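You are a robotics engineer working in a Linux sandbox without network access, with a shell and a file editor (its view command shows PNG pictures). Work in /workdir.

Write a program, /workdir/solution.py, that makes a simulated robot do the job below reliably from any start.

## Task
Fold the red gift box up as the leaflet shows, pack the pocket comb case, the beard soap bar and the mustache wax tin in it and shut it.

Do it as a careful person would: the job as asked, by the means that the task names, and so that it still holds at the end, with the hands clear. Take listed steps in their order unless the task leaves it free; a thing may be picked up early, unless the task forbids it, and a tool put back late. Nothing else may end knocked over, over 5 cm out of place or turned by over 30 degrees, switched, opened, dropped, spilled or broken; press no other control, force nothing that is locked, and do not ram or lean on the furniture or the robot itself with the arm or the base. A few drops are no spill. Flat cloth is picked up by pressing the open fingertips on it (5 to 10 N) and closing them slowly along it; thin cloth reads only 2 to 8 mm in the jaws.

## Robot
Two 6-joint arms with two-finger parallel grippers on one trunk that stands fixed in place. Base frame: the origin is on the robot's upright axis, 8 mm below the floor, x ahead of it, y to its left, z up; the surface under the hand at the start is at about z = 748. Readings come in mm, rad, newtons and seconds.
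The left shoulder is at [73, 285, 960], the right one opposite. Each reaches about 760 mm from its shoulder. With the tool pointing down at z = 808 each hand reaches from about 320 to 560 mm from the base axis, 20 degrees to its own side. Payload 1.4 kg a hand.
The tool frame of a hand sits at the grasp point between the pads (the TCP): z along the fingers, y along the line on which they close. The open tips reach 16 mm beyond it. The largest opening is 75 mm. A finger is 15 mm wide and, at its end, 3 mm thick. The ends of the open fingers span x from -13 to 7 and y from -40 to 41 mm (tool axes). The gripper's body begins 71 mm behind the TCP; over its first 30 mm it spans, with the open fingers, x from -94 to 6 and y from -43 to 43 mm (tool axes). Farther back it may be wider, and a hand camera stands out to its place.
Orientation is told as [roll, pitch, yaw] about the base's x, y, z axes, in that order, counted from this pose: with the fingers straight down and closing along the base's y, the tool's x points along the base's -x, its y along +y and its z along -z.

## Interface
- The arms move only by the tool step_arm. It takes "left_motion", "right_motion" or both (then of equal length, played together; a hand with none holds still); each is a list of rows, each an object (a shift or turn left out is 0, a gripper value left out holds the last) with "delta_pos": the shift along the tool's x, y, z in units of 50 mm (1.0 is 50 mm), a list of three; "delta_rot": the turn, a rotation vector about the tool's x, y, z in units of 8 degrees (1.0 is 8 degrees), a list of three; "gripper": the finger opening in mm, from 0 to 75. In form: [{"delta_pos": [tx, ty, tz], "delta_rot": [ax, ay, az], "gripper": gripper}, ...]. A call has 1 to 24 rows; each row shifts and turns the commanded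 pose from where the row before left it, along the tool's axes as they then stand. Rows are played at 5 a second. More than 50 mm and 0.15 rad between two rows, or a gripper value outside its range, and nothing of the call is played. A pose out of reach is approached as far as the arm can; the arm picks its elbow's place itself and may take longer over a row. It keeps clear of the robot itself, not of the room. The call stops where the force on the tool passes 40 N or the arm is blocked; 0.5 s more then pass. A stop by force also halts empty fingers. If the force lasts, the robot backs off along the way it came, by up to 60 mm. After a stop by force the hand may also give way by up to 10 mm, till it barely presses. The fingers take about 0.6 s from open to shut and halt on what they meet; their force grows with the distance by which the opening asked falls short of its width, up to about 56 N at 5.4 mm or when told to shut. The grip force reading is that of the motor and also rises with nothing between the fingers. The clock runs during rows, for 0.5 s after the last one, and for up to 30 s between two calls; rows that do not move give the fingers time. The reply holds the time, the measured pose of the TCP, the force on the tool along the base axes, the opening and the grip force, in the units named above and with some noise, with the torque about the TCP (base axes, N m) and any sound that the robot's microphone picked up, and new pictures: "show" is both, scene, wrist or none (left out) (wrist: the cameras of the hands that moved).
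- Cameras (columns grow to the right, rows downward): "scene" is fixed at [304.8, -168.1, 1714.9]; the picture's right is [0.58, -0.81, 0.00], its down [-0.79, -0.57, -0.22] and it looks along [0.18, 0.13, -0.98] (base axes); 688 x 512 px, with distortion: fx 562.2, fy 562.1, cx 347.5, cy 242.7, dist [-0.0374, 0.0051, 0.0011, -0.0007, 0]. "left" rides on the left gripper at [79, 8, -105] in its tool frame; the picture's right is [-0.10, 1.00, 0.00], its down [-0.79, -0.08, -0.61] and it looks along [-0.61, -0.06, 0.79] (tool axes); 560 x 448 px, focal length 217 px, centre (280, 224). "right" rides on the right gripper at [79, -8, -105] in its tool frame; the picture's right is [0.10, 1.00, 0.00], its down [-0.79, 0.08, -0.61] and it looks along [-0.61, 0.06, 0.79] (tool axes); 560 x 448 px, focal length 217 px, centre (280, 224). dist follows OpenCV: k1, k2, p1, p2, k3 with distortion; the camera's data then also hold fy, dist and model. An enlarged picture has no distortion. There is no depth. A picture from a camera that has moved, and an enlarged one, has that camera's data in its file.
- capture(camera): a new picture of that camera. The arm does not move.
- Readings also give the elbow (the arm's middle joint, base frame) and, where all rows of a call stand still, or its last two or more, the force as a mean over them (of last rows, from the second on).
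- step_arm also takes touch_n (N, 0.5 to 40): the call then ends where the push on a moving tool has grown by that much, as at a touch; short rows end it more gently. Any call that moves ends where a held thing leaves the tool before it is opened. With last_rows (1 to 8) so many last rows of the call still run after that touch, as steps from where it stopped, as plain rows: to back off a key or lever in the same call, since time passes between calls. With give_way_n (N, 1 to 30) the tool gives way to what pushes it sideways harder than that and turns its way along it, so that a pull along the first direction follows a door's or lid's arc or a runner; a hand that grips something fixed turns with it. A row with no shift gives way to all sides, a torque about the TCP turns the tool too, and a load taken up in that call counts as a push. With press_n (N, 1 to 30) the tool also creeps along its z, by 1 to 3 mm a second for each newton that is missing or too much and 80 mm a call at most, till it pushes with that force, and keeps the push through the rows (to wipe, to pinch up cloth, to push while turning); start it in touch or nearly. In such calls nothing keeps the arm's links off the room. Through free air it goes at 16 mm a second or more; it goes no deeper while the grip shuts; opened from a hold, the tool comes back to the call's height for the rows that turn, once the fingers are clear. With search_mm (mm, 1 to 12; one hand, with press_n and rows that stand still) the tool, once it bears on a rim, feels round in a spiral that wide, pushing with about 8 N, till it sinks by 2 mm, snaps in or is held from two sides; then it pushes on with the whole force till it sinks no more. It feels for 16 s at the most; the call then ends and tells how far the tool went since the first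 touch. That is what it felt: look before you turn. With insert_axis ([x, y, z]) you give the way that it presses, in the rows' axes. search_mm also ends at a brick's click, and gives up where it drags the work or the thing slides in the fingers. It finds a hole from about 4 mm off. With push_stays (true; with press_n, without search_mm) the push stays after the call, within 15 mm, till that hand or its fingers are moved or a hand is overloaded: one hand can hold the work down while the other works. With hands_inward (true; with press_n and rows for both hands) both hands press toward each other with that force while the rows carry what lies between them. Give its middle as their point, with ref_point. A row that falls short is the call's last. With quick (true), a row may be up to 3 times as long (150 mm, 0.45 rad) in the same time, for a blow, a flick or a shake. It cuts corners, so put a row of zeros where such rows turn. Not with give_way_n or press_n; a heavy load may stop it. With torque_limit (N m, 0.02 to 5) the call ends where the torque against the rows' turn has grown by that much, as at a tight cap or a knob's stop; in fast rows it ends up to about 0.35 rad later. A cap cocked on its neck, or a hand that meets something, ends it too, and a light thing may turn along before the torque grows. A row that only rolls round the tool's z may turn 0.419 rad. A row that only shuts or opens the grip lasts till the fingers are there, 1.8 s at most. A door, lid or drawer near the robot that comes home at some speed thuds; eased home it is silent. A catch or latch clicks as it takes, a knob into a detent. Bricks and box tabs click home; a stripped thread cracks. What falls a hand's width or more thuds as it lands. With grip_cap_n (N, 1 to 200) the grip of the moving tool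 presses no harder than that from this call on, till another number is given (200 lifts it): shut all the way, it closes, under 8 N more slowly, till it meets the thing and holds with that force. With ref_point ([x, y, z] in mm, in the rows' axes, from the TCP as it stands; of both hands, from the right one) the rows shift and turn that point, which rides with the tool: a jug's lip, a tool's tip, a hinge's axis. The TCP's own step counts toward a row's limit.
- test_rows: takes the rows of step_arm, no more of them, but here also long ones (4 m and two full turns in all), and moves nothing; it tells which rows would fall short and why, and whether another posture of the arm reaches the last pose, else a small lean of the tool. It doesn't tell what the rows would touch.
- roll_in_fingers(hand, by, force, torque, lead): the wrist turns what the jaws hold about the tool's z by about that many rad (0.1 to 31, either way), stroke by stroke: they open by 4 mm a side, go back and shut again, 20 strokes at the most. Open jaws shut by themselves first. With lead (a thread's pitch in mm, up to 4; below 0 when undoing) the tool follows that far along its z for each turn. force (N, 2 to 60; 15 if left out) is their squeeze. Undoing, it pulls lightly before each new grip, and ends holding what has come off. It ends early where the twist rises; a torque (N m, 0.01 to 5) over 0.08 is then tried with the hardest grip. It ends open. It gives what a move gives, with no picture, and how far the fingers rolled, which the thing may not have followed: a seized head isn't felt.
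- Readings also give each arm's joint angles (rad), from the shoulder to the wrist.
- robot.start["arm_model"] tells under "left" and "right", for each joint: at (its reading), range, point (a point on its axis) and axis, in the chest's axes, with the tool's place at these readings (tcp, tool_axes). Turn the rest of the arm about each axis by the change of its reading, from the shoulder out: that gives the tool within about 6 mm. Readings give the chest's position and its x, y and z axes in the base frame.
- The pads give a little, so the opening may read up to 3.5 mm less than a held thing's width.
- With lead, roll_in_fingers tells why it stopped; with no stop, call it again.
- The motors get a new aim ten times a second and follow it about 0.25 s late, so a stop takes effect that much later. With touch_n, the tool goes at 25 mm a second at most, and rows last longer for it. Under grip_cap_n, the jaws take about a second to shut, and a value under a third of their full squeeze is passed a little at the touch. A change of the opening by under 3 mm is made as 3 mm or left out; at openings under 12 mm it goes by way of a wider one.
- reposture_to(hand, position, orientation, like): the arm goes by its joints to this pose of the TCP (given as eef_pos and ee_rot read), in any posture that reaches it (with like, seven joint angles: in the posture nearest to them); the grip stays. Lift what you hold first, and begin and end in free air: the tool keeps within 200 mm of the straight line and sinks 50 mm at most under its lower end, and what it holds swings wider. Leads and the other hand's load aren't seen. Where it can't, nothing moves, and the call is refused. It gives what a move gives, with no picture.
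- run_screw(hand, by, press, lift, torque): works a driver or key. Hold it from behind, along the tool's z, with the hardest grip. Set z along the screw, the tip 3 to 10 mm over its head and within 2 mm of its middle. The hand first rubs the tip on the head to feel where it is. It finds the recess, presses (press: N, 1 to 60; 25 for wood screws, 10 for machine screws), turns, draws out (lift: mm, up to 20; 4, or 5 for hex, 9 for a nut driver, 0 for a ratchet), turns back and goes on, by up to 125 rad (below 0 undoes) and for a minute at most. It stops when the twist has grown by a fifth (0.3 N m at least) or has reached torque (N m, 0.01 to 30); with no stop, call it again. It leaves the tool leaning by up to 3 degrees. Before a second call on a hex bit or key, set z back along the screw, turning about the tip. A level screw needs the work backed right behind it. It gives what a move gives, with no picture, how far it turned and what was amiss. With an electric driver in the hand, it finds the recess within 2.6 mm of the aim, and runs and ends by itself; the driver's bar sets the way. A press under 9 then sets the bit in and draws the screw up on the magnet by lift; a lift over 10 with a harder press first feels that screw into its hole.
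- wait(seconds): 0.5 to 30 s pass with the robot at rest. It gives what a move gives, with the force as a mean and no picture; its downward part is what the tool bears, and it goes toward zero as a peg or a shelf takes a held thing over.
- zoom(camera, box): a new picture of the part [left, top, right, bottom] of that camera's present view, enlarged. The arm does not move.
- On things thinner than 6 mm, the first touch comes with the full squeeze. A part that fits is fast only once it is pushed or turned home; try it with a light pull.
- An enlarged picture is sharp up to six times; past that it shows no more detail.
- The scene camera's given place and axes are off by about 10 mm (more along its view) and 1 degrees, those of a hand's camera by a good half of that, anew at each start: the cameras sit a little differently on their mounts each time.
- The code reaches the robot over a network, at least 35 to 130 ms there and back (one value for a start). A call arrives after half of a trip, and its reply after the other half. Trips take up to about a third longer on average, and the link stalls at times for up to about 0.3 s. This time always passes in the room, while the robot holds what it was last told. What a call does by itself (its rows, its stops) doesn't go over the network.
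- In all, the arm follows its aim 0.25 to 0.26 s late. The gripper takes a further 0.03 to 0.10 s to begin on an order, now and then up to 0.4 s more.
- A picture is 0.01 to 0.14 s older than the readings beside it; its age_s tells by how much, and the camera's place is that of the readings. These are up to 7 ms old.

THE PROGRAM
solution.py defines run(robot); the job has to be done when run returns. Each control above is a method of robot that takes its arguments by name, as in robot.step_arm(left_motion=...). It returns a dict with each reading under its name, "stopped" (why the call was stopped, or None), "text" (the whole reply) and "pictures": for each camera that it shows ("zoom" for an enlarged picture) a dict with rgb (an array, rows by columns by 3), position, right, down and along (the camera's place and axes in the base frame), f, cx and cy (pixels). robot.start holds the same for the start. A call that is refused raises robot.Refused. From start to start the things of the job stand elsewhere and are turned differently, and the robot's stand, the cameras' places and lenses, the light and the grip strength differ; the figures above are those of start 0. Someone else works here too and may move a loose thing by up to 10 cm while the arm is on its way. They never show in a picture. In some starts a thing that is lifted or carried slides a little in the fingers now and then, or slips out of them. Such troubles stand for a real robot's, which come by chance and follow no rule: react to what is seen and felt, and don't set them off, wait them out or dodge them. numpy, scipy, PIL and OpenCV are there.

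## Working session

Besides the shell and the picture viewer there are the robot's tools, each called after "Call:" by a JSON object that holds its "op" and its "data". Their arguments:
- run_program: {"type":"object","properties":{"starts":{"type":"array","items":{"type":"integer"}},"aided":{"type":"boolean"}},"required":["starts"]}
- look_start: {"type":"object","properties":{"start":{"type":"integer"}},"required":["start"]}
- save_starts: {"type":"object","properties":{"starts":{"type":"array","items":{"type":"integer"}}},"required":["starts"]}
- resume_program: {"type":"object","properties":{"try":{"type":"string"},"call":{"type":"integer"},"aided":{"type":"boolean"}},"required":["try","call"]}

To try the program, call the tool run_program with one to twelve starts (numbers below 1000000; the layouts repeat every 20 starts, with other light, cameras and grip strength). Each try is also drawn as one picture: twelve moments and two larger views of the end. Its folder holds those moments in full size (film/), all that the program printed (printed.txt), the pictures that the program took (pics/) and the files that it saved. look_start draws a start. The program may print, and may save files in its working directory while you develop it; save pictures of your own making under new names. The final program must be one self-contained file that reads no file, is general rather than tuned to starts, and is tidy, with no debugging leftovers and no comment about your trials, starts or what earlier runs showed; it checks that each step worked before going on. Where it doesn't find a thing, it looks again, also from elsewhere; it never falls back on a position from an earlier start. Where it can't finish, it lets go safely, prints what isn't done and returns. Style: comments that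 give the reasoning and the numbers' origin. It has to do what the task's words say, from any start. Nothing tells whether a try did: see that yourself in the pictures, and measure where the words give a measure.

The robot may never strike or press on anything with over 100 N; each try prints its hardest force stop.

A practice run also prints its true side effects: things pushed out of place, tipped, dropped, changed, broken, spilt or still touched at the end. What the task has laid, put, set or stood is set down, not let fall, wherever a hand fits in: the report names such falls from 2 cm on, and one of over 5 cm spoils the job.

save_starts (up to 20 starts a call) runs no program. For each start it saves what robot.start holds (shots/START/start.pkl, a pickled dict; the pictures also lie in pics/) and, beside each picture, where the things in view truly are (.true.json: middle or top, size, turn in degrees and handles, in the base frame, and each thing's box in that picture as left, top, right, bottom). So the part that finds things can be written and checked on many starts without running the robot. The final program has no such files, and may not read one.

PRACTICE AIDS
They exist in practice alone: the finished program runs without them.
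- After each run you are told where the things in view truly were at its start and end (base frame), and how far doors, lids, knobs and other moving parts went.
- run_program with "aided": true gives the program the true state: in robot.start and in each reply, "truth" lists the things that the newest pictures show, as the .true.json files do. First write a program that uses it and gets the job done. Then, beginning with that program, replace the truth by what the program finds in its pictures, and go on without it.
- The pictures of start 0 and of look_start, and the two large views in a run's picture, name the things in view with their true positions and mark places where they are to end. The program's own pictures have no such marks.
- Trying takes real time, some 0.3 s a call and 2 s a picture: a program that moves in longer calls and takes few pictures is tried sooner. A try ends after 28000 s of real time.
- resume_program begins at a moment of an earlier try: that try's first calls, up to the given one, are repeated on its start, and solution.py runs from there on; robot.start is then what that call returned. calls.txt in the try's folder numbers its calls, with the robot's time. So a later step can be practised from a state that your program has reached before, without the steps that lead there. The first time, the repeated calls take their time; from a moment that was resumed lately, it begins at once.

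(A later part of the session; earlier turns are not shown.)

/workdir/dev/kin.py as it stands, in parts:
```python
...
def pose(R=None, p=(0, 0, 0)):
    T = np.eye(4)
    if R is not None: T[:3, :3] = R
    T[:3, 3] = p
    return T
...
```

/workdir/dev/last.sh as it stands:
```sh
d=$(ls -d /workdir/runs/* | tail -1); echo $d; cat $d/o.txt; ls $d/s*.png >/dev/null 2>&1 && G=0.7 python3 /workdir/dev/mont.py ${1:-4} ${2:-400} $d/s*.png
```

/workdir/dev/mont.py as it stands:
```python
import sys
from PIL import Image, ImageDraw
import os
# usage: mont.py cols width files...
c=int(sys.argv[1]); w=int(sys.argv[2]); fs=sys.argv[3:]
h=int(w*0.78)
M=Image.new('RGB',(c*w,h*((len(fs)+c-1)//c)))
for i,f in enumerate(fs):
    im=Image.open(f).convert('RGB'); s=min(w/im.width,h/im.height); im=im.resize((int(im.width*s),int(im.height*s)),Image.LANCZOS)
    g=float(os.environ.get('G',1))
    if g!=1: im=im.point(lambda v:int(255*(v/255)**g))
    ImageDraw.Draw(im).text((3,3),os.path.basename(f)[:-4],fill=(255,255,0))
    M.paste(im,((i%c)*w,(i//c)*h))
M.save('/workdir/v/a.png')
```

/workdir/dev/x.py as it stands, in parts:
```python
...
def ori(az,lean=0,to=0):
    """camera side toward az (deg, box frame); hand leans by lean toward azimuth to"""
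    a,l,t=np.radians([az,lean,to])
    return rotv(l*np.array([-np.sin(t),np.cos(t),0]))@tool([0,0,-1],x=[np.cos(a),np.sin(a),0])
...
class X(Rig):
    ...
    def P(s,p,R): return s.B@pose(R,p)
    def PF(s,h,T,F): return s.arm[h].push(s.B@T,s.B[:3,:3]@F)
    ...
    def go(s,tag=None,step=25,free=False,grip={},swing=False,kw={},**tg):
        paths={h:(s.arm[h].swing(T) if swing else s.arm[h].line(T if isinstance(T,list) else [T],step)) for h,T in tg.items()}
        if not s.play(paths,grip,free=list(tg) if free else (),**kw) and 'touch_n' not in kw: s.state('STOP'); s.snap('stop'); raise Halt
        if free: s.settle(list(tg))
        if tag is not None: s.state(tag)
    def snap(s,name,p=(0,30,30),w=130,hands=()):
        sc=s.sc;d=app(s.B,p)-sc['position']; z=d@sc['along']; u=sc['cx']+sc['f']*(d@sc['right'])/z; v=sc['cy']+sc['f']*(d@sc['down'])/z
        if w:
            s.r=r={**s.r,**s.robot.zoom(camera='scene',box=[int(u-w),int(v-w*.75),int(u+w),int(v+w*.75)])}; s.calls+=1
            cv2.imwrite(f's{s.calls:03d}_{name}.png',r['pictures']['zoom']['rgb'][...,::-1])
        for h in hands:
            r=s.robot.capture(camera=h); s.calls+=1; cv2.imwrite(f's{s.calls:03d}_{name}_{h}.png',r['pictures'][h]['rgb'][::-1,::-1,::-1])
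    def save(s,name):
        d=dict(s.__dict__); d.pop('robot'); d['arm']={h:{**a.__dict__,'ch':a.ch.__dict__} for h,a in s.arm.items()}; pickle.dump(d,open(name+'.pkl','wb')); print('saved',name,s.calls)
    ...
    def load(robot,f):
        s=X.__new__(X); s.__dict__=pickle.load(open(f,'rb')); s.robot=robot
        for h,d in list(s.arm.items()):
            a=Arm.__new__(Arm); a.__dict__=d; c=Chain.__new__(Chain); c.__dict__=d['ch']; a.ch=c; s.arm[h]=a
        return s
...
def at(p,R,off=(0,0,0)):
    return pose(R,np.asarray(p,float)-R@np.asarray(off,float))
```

Call:
{"op": "resume_program", "data": {"try": "runs/008_start2", "call": 19, "aided": true}}

```text
start 2: the program ran to its end; ended at 92 s after 60 calls; force stops 0; side effects: gift box is still touched; picture: runs/013_start2/film.png
truly, at the start (base frame, mm): red gift box middle [294.0, -11.0, 740.0], turned -96.0 degrees; pocket comb case middle [451.0, -274.0, 747.0], turned 103.0 degrees; red gift box inside top [298.0, -12.0, 741.0], turned -96.0 degrees; beard soap bar middle [376.0, -442.0, 749.0], turned -41.0 degrees; mustache wax tin middle [416.0, 338.0, 748.0], turned 178.0 degrees; red gift box front wall middle [210.0, -2.0, 740.0], turned to 0.0 degrees (shut 90.0, open 0.0); red gift box left outer wall middle [306.0, 106.0, 740.0], turned to -0.0 degrees (shut 90.0, open 0.0); red gift box left front ear middle [223.0, 107.0, 740.0], turned to -0.0 degrees (shut 90.0, open 0.0); red gift box left wall top middle [310.0, 137.0, 740.0], turned to 0.0 degrees (shut 90.0, open 0.0); red gift box right wall top middle [279.0, -159.0, 740.0], turned to 0.0 degrees (shut 90.0, open 0.0); red gift box right inner wall middle [276.0, -190.0, 740.0], turned to 0.0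 degrees (shut 90.0, open 0.0); red gift box back wall middle [379.0, -20.0, 740.0], turned to -0.0 degrees (shut 90.0, open 0.0); red gift box right outer wall middle [282.0, -128.0, 740.0], turned to -0.0 degrees (shut 90.0, open 0.0); red gift box left back ear middle [389.0, 90.0, 740.0], turned to 0.0 degrees (shut 90.0, open 0.0); red gift box left inner wall middle [313.0, 167.0, 740.0], turned to 0.0 degrees (shut 90.0, open 0.0); red gift box right back ear middle [366.0, -130.0, 740.0], turned to 0.0 degrees (shut 90.0, open 0.0)
truly, at the end (base frame, mm): red gift box middle [339.0, 3.0, 740.0], turned -95.0 degrees; pocket comb case middle [451.0, -274.0, 747.0], turned 103.0 degrees; red gift box inside top [343.0, 3.0, 741.0], turned -95.0 degrees; beard soap bar middle [376.0, -442.0, 749.0], turned -41.0 degrees; red gift box right inner wall middle [325.0, -176.0, 740.0], turned to -0.2 degrees (shut 90.0, open 0.0); red gift box right wall top middle [327.0, -145.0, 741.0], turned to -0.2 degrees (shut 90.0, open 0.0); red gift box left outer wall middle [348.0, 121.0, 740.0], turned to 0.0 degrees (shut 90.0, open 0.0); red gift box right outer wall middle [329.0, -114.0, 740.0], turned to 0.2 degrees (shut 90.0, open 0.0); red gift box back wall middle [424.0, -3.0, 740.0], turned to 0.0 degrees (shut 90.0, open 0.0); red gift box front wall middle [255.0, 10.0, 740.0], turned to 0.0 degrees (shut 90.0, open 0.0); red gift box left back ear middle [431.0, 107.0, 740.0], turned to 0.0 degrees (shut 90.0, open 0.0); red gift box left wall top middle [351.0, 152.0, 740.0], turned to -0.0 degrees (shut 90.0, open 0.0); red gift box left front ear middle [265.0, 120.0, 740.0], turned to 0.0 degrees (shut 90.0, open 0.0); red gift box right front ear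 middle [247.0, -100.0, 740.0], turned to 0.0 degrees (shut 90.0, open 0.0); red gift box right back ear middle [413.0, -113.0, 740.0], turned to 0.0 degrees (shut 90.0, open 0.0); red gift box left inner wall middle [353.0, 182.0, 740.0], turned to -0.0 degrees (shut 90.0, open 0.0)
truly, parts that move: red gift box front wall turns from 90 (shut) to 0 (open) degrees: 0 at the start, 0 to 0 on the way, 0 at the end; red gift box left outer wall turns from 90 (shut) to 0 (open) degrees: -0 at the start, -0 to -0 on the way, 0 at the end; red gift box left front ear turns from 90 (shut) to 0 (open) degrees: -0 at the start, -0 to -0 on the way, 0 at the end; red gift box left wall top turns from 90 (shut) to 0 (open) degrees: 0 at the start, 0 to 0 on the way, -0 at the end; red gift box right wall top turns from 90 (shut) to 0 (open) degrees: 0 at the start, -0.2 to 8.3 on the way, -0.2 at the end; red gift box right inner wall turns from 90 (shut) to 0 (open) degrees: 0 at the start, -0.2 to 7.8 on the way, -0.2 at the end; red gift box back wall turns from 90 (shut) to 0 (open) degrees: -0 at the start, -0 to -0 on the way, 0 at the end; red gift box right outer wall turns from 90 (shut) to 0 (open) degrees: -0 at the start, -0 to 10 on the way, 0.2 at the end
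```

```bash
cd /workdir; sh dev/last.sh 3 400 | sed 's/L\[[^]]*\] //; s/box.0 0 1. y-95 t0//'
```

```text
/workdir/runs/013_start2
25 hold F[0 1 8] R[220.1  -0.1  19.1] F[1 0 0] 
28 pad4 F[0 1 6] R[185.6  -0.9   2.3] F[ 5 -1  1] 
29   1 F[-1  0  7] R[184.1   0.5  10.3] F[ 3  0 -1] box[-1  0  1] y-95 t0 Riw=1 Row=2 Rwt=1
30   2 F[-1  1  6] R[182.    0.3  23.6] F[3 1 0] box[-1  0  1] y-95 t0 Riw=6 Row=3 Rwt=6
31   3 F[-1  0  7] R[170.    2.3  38.5] F[ 1  0 -1] box[-1  0  1] y-95 t0
39 pad15 F[0 0 7] R[175.8   0.9   9.7] F[4 1 2] box[-1  0  1] y-95 t0
40   1 F[-1  0  7] R[175.5   0.9  15.1] F[ 4  0 -2] box[-2  0  1] y-95 t0 Row=1 Rwt=1
41   2 F[-1  0  6] R[163.7   3.5  33.9] F[ 0  0 -1] box[-2  0  1] y-95 t0
42   3 F[0 0 7] R[160.8   4.8  45.8] F[0 1 0] box[-2  0  1] y-95 t0
46 pad28 F[-1  1  7] R[178.8   0.3  16.7] F[ 4 -1  1] box[-2  0  1] y-95 t0
47   1 F[0 0 6] R[172.7  -0.1  24.8] F[0 0 0] box[-2  0  1] y-95 t0 Riw=1 Rwt=1
48   2 F[-1  1  6] R[168.4   3.1  40.4] F[ 1 -1 -1] box[-2  0  1] y-95 t0 Riw=1 Rwt=1
49   3 F[-1  0  7] R[166.5   2.   53.2] F[ 1  0 -1] box[-2  0  1] y-95 t0 Riw=1 Rwt=1
57 out15 F[-2  0  7] R[206.3  -2.3   1.4] F[ 3 -1  1] box[-2  1  1] y-95 t0 Riw=1 Rwt=1
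58   1 F[-1 -1  7] R[206.2  -2.1   8. ] F[ 3 -1  1] box[-2  1  1] y-95 t0 Riw=1 Row=2 Rwt=1
59   2 F[-1  0  7] R[204.2  -2.3  22.5] F[ 2 -1 -1] box[-2  1  1] y-95 t0 Riw=5 Row=6 Rwt=5
60   3 F[ 0 -1  6] R[200.2  -2.4  35.5] F[ 2  0 -1] box[-2  1  1] y-95 t0 Riw=7 Row=10 Rwt=8
68 corner F[-1  0  7] R[211.2   1.8   0.6] F[ 4 -1  3] box[-2  1  1] y-95 t0
69   1 F[-1  0  8] R[210.9   2.1   7.5] F[ 3 -3  0] box[-2  1  1] y-95 t0 Riw=1 Row=1 Rwt=1
70   2 F[-1  1  7] R[198.5  10.2  25.2] F[0 1 0] box[-2  1  1] y-95 t0
71   3 F[-1  0  8] R[195.    9.8  38.1] F[ 0  1 -2] box[-2  1  1] y-95 t0
75 padtilt F[-1  0  7] R[179.8   5.3   7.2] F[4 0 0] box[-2  1  1] y-95 t0
76   1 F[-2  0  6] R[179.2   5.4  13.2] F[ 2 -1 -2] box[-2  1  1] y-95 t0 Riw=1 Row=2 Rwt=1
77   2 F[-1  0  6] R[177.3   5.4  26.8] F[ 4  0 -1] box[-2  1  1] y-95 t0 Riw=5 Row=5 Rwt=5
78   3 F[0 0 7] R[174.6   6.   39.8] F[ 1 -1 -1] box[-2  1  1] y-95 t0 Riw=7 Row=8 Rwt=8
```

```bash
cd /workdir/dev; cat > e5.py <<'E'
def run(robot):
    x=X.load(robot,'/workdir/runs/008_start2/a.pkl'); P=x.P
    RL=ori(250,35,170)
    x.go(left=P([0,0,20],ori(220,20,200)),right=P([220,0,20],ori(270)))
    x.go(left=[P([-30,0,20],RL),P([-30,0,8],RL)],free=True,kw=dict(show='both'))
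    x.go('hold',step=5,left=x.PF('left',pose(RL,[-30,0,2]),[0,0,-8]))
    R=ori(270,15,0); off=np.array((0,-3,0))*[1,np.sign(R[0,1]),1]
    Q=lambda u,z,F=(0,0,0),R=R:x.PF('right',at([u,0,z],R,off),F)
    def arc(t,N=3,L=58,h=149,R=R):
        c,s=np.cos(np.radians(t)),np.sin(np.radians(t)); return Q(h+L*c,L*s,(-N*c,0,-N*s),R)
    for top in (20,40,70):
        x.go(right=[Q(215,30),Q(213,7)],free=True)
        x.go(step=4,right=Q(211,0,(0,0,-1)))
        x.go('edge',step=4,right=Q(207,0,(-3,0,-.6)))
        for t in range(10,top+1,10): x.go('  %d'%t,step=6,right=[arc(t-5),arc(t)])
        x.go('rel',right=Q(225,50))
    x.snap('a',hands=['left'])
    x.save('b')
E
cat kin.py arm.py x.py e5.py > ../solution.py
```

```text
(no output)
```

Call:
{"op": "resume_program", "data": {"try": "runs/008_start2", "call": 19, "aided": true}}

```text
start 2: the program ran to its end; ended at 63 s after 41 calls; force stops 0; side effects: gift box is still touched; picture: runs/014_start2/film.png
truly, at the start (base frame, mm): red gift box middle [294.0, -11.0, 740.0], turned -96.0 degrees; pocket comb case middle [451.0, -274.0, 747.0], turned 103.0 degrees; red gift box inside top [298.0, -12.0, 741.0], turned -96.0 degrees; beard soap bar middle [376.0, -442.0, 749.0], turned -41.0 degrees; mustache wax tin middle [416.0, 338.0, 748.0], turned 178.0 degrees; red gift box front wall middle [210.0, -2.0, 740.0], turned to 0.0 degrees (shut 90.0, open 0.0); red gift box left outer wall middle [306.0, 106.0, 740.0], turned to -0.0 degrees (shut 90.0, open 0.0); red gift box left front ear middle [223.0, 107.0, 740.0], turned to -0.0 degrees (shut 90.0, open 0.0); red gift box left wall top middle [310.0, 137.0, 740.0], turned to 0.0 degrees (shut 90.0, open 0.0); red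 gift box right wall top middle [279.0, -159.0, 740.0], turned to 0.0 degrees (shut 90.0, open 0.0); red gift box right inner wall middle [276.0, -190.0, 740.0], turned to 0.0 degrees (shut 90.0, open 0.0); red gift box back wall middle [379.0, -20.0, 740.0], turned to -0.0 degrees (shut 90.0, open 0.0); red gift box right outer wall middle [282.0, -128.0, 740.0], turned to -0.0 degrees (shut 90.0, open 0.0); red gift box left back ear middle [389.0, 90.0, 740.0], turned to 0.0 degrees (shut 90.0, open 0.0); red gift box left inner wall middle [313.0, 167.0, 740.0], turned to 0.0 degrees (shut 90.0, open 0.0); red gift box right back ear middle [366.0, -130.0, 740.0], turned to 0.0 degrees (shut 90.0, open 0.0)
truly, at the end (base frame, mm): red gift box middle [338.0, 1.0, 740.0], turned -95.0 degrees; pocket comb case middle [451.0, -274.0, 747.0], turned 103.0 degrees; red gift box inside top [342.0, 1.0, 741.0], turned -95.0 degrees; beard soap bar middle [376.0, -442.0, 749.0], turned -41.0 degrees; red gift box left outer wall middle [348.0, 118.0, 740.0], turned to 0.0 degrees (shut 90.0, open 0.0); red gift box right inner wall middle [322.0, -178.0, 740.0], turned to -0.0 degrees (shut 90.0, open 0.0); red gift box back wall middle [422.0, -6.0, 740.0], turned to 0.0 degrees (shut 90.0, open 0.0); red gift box front wall middle [253.0, 8.0, 740.0], turned to 0.0 degrees (shut 90.0, open 0.0); red gift box right wall top middle [325.0, -147.0, 740.0], turned to 0.0 degrees (shut 90.0, open 0.0); red gift box left back ear middle [430.0, 104.0, 740.0], turned to 0.0 degrees (shut 90.0, open 0.0); red gift box left wall top middle [350.0, 149.0, 740.0], turned to -0.0 degrees (shut 90.0, open 0.0); red gift box left front ear middle [264.0, 118.0, 740.0], turned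 to 0.0 degrees (shut 90.0, open 0.0); red gift box right outer wall middle [328.0, -116.0, 740.0], turned to 0.0 degrees (shut 90.0, open 0.0); red gift box left inner wall middle [353.0, 180.0, 740.0], turned to -0.0 degrees (shut 90.0, open 0.0); red gift box right front ear middle [245.0, -102.0, 740.0], turned to 0.0 degrees (shut 90.0, open 0.0); red gift box right back ear middle [411.0, -116.0, 740.0], turned to 0.0 degrees (shut 90.0, open 0.0)
truly, parts that move: red gift box front wall turns from 90 (shut) to 0 (open) degrees: 0 at the start, 0 to 0 on the way, 0 at the end; red gift box left outer wall turns from 90 (shut) to 0 (open) degrees: -0 at the start, -0 to -0 on the way, 0 at the end; red gift box left front ear turns from 90 (shut) to 0 (open) degrees: -0 at the start, -0 to -0 on the way, 0 at the end; red gift box left wall top turns from 90 (shut) to 0 (open) degrees: 0 at the start, 0 to 0 on the way, -0 at the end; red gift box right wall top turns from 90 (shut) to 0 (open) degrees: 0 at the start, 0 to 0 on the way, 0 at the end; red gift box right inner wall turns from 90 (shut) to 0 (open) degrees: 0 at the start, 0 to 0 on the way, -0 at the end; red gift box back wall turns from 90 (shut) to 0 (open) degrees: -0 at the start, -0 to -0 on the way, 0 at the end; red gift box right outer wall turns from 90 (shut) to 0 (open) degrees: -0 at the start, -0 to -0 on the way, 0 at the end
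```

```bash
cd /workdir; sh dev/last.sh 3 400 | sed 's/L\[[^]]*\] //; s/box.0 0 1. y-95 t0//'
```

```text
/workdir/runs/014_start2
25 hold F[-1  2 10] R[220.1  -0.1  19.1] F[ 0  0 -1] 
28 edge F[0 1 9] R[207.4  -0.7   2.2] F[ 4 -1  2] 
29   10 F[ 0  2 10] R[197.5   5.4  14.5] F[ 0 -1 -1] 
30   20 F[ 0 -1 10] R[195.9   3.3  22.8] F[ 0  0 -1] 
31 rel F[-1  0 10] R[228.    0.5  50.7] F[ 0 -2  0] 
38 edge F[0 1 9] R[205.5   0.2   2.6] F[ 2 -1  3] 
39   10 F[0 1 8] R[196.5   6.4  14.5] F[ 0  2 -2] 
40   20 F[-1  0  9] R[195.7   3.6  22.9] F[ 0  0 -1] 
41   30 F[0 1 9] R[192.3   1.7  31.7] F[ 0 -2 -1] 
42   40 F[-1  0 10] R[189.1   1.6  38.6] F[ 0  1 -1] 
43 rel F[-1  1  9] R[226.3   0.1  50.8] F[0 0 0] 
50 edge F[-1  1 10] R[208.2   1.9   1.2] F[ 3 -2  1] 
51   10 F[-1  1  9] R[198.9   4.3  12.2] F[ 0  0 -2] 
52   20 F[ 0  0 10] R[196.2   3.8  21.4] F[ 0  0 -1] 
53   30 F[-1  1  8] R[191.3   2.6  31.4] F[ 1  1 -1] 
54   40 F[-1  1  9] R[187.8   1.   38.8] F[ 1  0 -2] 
55   50 F[0 1 9] R[183.4   0.4  44.8] F[ 0  0 -1] 
56   60 F[0 1 9] R[177.7  -0.3  49. ] F[1 0 0] 
57   70 F[0 1 9] R[170.3  -1.1  52.7] F[-1 -1 -1] 
58 rel F[0 1 9] R[226.3  -2.1  50.4] F[-2  1  0] 
saved b 60
```

```bash
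cd /workdir; ls . dev runs; cat dev/kin.py dev/arm.py
```

```text
.:
dev
pics
runs
shots
solution.py
start0
v

dev:
arm.py
body.pkl
body.py
box.py
cal1.py
cal2.pkl
cal2.py
cal3.py
cal4.pkl
cal4.py
cal5.py
cal6.py
cal7.py
e1.py
e2.py
e3.py
e4.py
e5.py
e6.py
geo.py
kin.py
last.sh
mont.py
par.pkl
par2.pkl
stiff.py
truthgeo.pkl
viz.py
x.py

runs:
002_start1
003_start9
004_start9
005_start2
005_start4
006_start2
007_start2
008_start2
009_start2
010_start2
011_start2
012_start2
013_start2
014_start2
import numpy as np
from scipy.spatial.transform import Rotation as Rot

def rotv(v): return Rot.from_rotvec(v).as_matrix()
def logr(R): return Rot.from_matrix(R).as_rotvec()
def pose(R=None, p=(0, 0, 0)):
    T = np.eye(4)
    if R is not None: T[:3, :3] = R
    T[:3, 3] = p
    return T
def unit(v):
    v = np.asarray(v, float); return v / np.linalg.norm(v)
DOWN = np.diag([-1., 1., -1.])
def read_pose(r, h):
    return pose(Rot.from_euler('xyz', r[h + '_ee_rot']).as_matrix() @ DOWN, r[h + '_eef_pos'])
def tool(z, x=None, y=None):
    z = unit(z)
    if x is not None:
        x = unit(np.asarray(x, float) - z * np.dot(x, z)); y = np.cross(z, x)
    else:
        y = unit(np.asarray(y, float) - z * np.dot(y, z)); x = np.cross(y, z)
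    return np.c_[x, y, z]
REAL = [0, 1, 3, 4, 5, 6]
class Chain:
    def __init__(s, m, chest=(0, 0, 960)):
        c = np.array(chest, float)
        s.q0 = np.array(m['at'])[REAL]; s.lim = np.array(m['range'])[REAL]
        s.pt = np.array(m['point'])[REAL] + c
        s.ax = np.array([unit(a) for a in np.array(m['axis'])[REAL]])
        u, _, vt = np.linalg.svd(np.array(m['tool_axes']).T)
        s.T0 = pose(u @ vt, np.array(m['tcp']) + c)
    def fk(s, q, jac=False):
        T = np.eye(4); A = []; P = []
        for a, p, d in zip(s.ax, s.pt, np.asarray(q) - s.q0):
            A.append(T[:3, :3] @ a); P.append(T[:3, :3] @ p + T[:3, 3])
            R = rotv(a * d); T = T @ pose(R, p - R @ p)
        T = T @ s.T0
        if not jac: return T
        A = np.array(A); P = np.array(P)
        return T, np.vstack([np.cross(A, T[:3, 3] - P).T, A.T]), P
    def ik(s, T, q):
        q = np.array(q, float); W = np.array([1, 1, 1, 200, 200, 200.])
        for _ in range(60):
            C, J, _ = s.fk(q, True)
            e = np.r_[T[:3, 3] - C[:3, 3], logr(T[:3, :3] @ C[:3, :3].T)] * W
            if np.linalg.norm(e) < 0.02: break
            J = J * W[:, None]
            d = np.linalg.solve(J.T @ J + 25 * np.eye(6), J.T @ e)
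            q = np.clip(q + d * min(1, 0.4 / np.abs(d).max()), s.lim[:, 0], s.lim[:, 1])
        return q, np.linalg.norm(e)
def between(A, B, t):
    return pose(A[:3, :3] @ rotv(t * logr(A[:3, :3].T @ B[:3, :3])), A[:3, 3] + t * (B[:3, 3] - A[:3, 3]))
def row(A, B, g=None):
    D = np.linalg.inv(A) @ B
    r = {'delta_pos': (D[:3, 3] / 50).tolist(), 'delta_rot': (logr(D[:3, :3]) / np.radians(8)).tolist()}
    if g is not None: r['gripper'] = float(g)
    return r
HANDS=('left','right')
TIP=pose(None,(-1,0,15.5))
SAG=np.radians([0,.05,.14,.4,.45,0]); PLAY=np.radians([.18,.06,.04,.04,.04,.02]); HANG=np.radians([0,0,0,.1,.12,.15])
LAG=np.radians([.2,.8,.6,.42,.4,.38])
def app(T,X): return np.asarray(X,float)@T[:3,:3].T+T[:3,3]
KP=np.array([80,80,80,10,10,10.])
class Unreachable(Exception): pass
class Arm:
    def __init__(s,h,r):
        s.h=h; s.ch=Chain(r['arm_model'][h],(0,0,960)); s.aim=read_pose(r,h)
        s.off=np.zeros(6); s.base=np.eye(4); s.way=np.zeros(6); s.fr=np.c_[np.zeros(6),np.zeros(6),LAG]; s.cov=np.tile(np.diag(np.radians([.5,.05,.12])**2),(6,1,1)); s.read(r); s.g0=s.grav(s.q); s.goal=s.q.copy(); s.g=75
    def read(s,r):
        s.q=s.ch.ik(read_pose(r,s.h),np.array(r[s.h+'_joint angles'])[REAL])[0]; s.F=np.array(r[s.h+'_wrist_force']); s.width=r[s.h+'_gripper_width']
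    def grav(s,q):
        T,J,P=s.ch.fk(q,True); A=J[3:].T; tau=np.zeros(6)
        for k,c,m in [(1,(P[1]+P[2])/2,1.47),(2,(P[2]+P[3])/2,0.98),(3,(P[3]+P[4])/2,0.47),(4,(P[4]+P[5])/2,0.4),(5,app(T,[-40,0,-90.]),0.6)]:
            tau[:k+1]+=(A[:k+1]*np.cross(c-P[:k+1],[0,0,-9.81e-3*m])).sum(1)
        return tau
    def dq(s,q,way):
        g=s.grav(q); return s.off+SAG*g+HANG*np.tanh(g/.05)-PLAY*way
    def feat(s,q): return np.c_[np.ones(6),(s.grav(q)-s.g0)*[1,1,1,8,8,0],s.way]
    def learn(s,q0):
        f=s.feat(s.q); e=s.ch.ik(s.aim,s.q)[0]-s.q-(f*s.fr).sum(1)
        for j in range(6):
            if abs(s.q[j]-q0[j])>.012 and .9<abs(s.way[j])<1.1:
                P=s.cov[j]; P[0,0]+=np.radians(.05)**2; k=P@f[j]/(f[j]@P@f[j]+np.radians(.2)**2); s.fr[j]+=k*e[j]; P-=np.outer(k,f[j]@P)
    def tip(s,q=None):
        q=s.q if q is None else q
        return s.base@s.ch.fk(q+s.dq(q,s.way))@TIP
    def solve(s,T,q=None):
        q=s.goal if q is None else q
        lim=s.ch.lim; s.ch.lim=lim+s.off[:,None]+[.03,-.03]
        qt,e=s.ch.ik(np.linalg.inv(s.base)@T@np.linalg.inv(TIP),q+s.off); s.ch.lim=lim
        if e>1: raise Unreachable(f'{s.h} {e:.1f} {np.round(qt,2)} {np.round(T[:3,3])}')
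        return qt-s.dq(qt-s.off,s.way)
    def line(s,Ts,step=25,turn=.12):
        out=[];A=s.tip(s.goal);q=s.goal
        for B in Ts:
            n=max(1,int(np.ceil(max(np.linalg.norm(B[:3,3]-A[:3,3])/step,np.linalg.norm(logr(A[:3,:3].T@B[:3,:3]))/turn))))
            for i in range(n): q=s.solve(between(A,B,(i+1)/n),q); out.append(q)
            A=B
        return out
    def push(s,T,F):
        q=s.solve(T); J=s.ch.fk(q,True)[1]; F=s.base[:3,:3].T@F
        return s.tip(q+J.T@np.r_[F,np.cross(15.5*T[:3,2],F)]/1000/KP)
    def swing(s,T):
        q=s.solve(T,s.ch.q0*[1,1,1,1,1,0]); n=1
        while True:
            Q=[s.goal+(q-s.goal)*i/n for i in range(n+1)]; F=[s.ch.fk(a) for a in Q]
            if all(np.linalg.norm(a[:3,3]-b[:3,3])<38 and np.linalg.norm(logr(a[:3,:3].T@b[:3,:3]))<.115 for a,b in zip(F,F[1:])): return Q[1:]
            n+=1+n//3
class Rig:
    def __init__(s,robot):
        s.robot=robot; s.r=robot.start; s.arm={h:Arm(h,s.r) for h in HANDS}; s.calls=0
    def play(s,paths,grip={},free=(),**kw):
        n=max([len(p) for p in paths.values()]+[1])
        paths={h:list(paths.get(h,[])) or [s.arm[h].goal] for h in set(paths)|set(grip)}
        q0={h:s.arm[h].q for h in HANDS}
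        for i in range(0,n,24):
            rows={}
            for h,p in paths.items():
                a=s.arm[h]; rows[h+'_motion']=R=[]
                for k in range(i,min(n,i+24)):
                    q=p[min(k,len(p)-1)]; d=q-a.goal; a.way=a.way+(np.sign(d)-a.way)*np.minimum(1,np.abs(d)/.004); a.goal=q
                    T=a.ch.fk(q+(a.feat(q)*a.fr).sum(1))
                    T=between(a.aim,T,min(1,49/(np.linalg.norm(T[:3,3]-a.aim[:3,3])+1e-9),.147/(np.linalg.norm(logr(a.aim[:3,:3].T@T[:3,:3]))+1e-9)))
                    R.append(row(a.aim,T,grip.get(h) if k==0 else None)); a.aim=T
            s.r=r=s.robot.step_arm(**rows,**kw); s.calls+=1
            for a in s.arm.values(): a.read(r)
            pickle.dump((s.calls,{h:(a.ch.ik(a.aim,a.q)[0]-a.q,a.ch.fk(a.q,True)[1].T@np.r_[a.F/1000,r[h+'_wrist_torque']],a.q,a.goal) for h,a in s.arm.items()},r.get('truth')),open('jl.pkl','ab'))
            ex=[l for l in r['text'].split('\n') if not l.startswith(('left_','right_','time','chest','left joints','right joints','truth','stops so')) and 'mean' not in l]
            if ex: print('  !!',s.calls,ex)
            if r['stopped'] or 'out of reach' in r['text']:
                for h in paths:
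                    a=s.arm[h]; a.aim=read_pose(r,h); a.goal=a.q.copy()
                return False
        for h in free:
            s.arm[h].learn(q0[h])
        return True
    def settle(s,hs,tol=1.,n=4):
        for _ in range(n):
            hs=[h for h in hs if np.linalg.norm(s.err(h))>tol]
            if not hs: break
            for h in hs:
                a=s.arm[h]; e=a.goal-a.q; sg=np.sign(e)
                a.way=np.where(np.abs(e)<np.radians([.1,.15,.15,.2,.2,.4]),a.way,np.where(a.way*sg>.5,a.way+.7*e/a.fr[:,2],.8*sg))
            s.play({h:[s.arm[h].goal] for h in hs})
    def err(s,h):
        a=s.arm[h]; return a.tip()[:3,3]-a.tip(a.goal)[:3,3]
```

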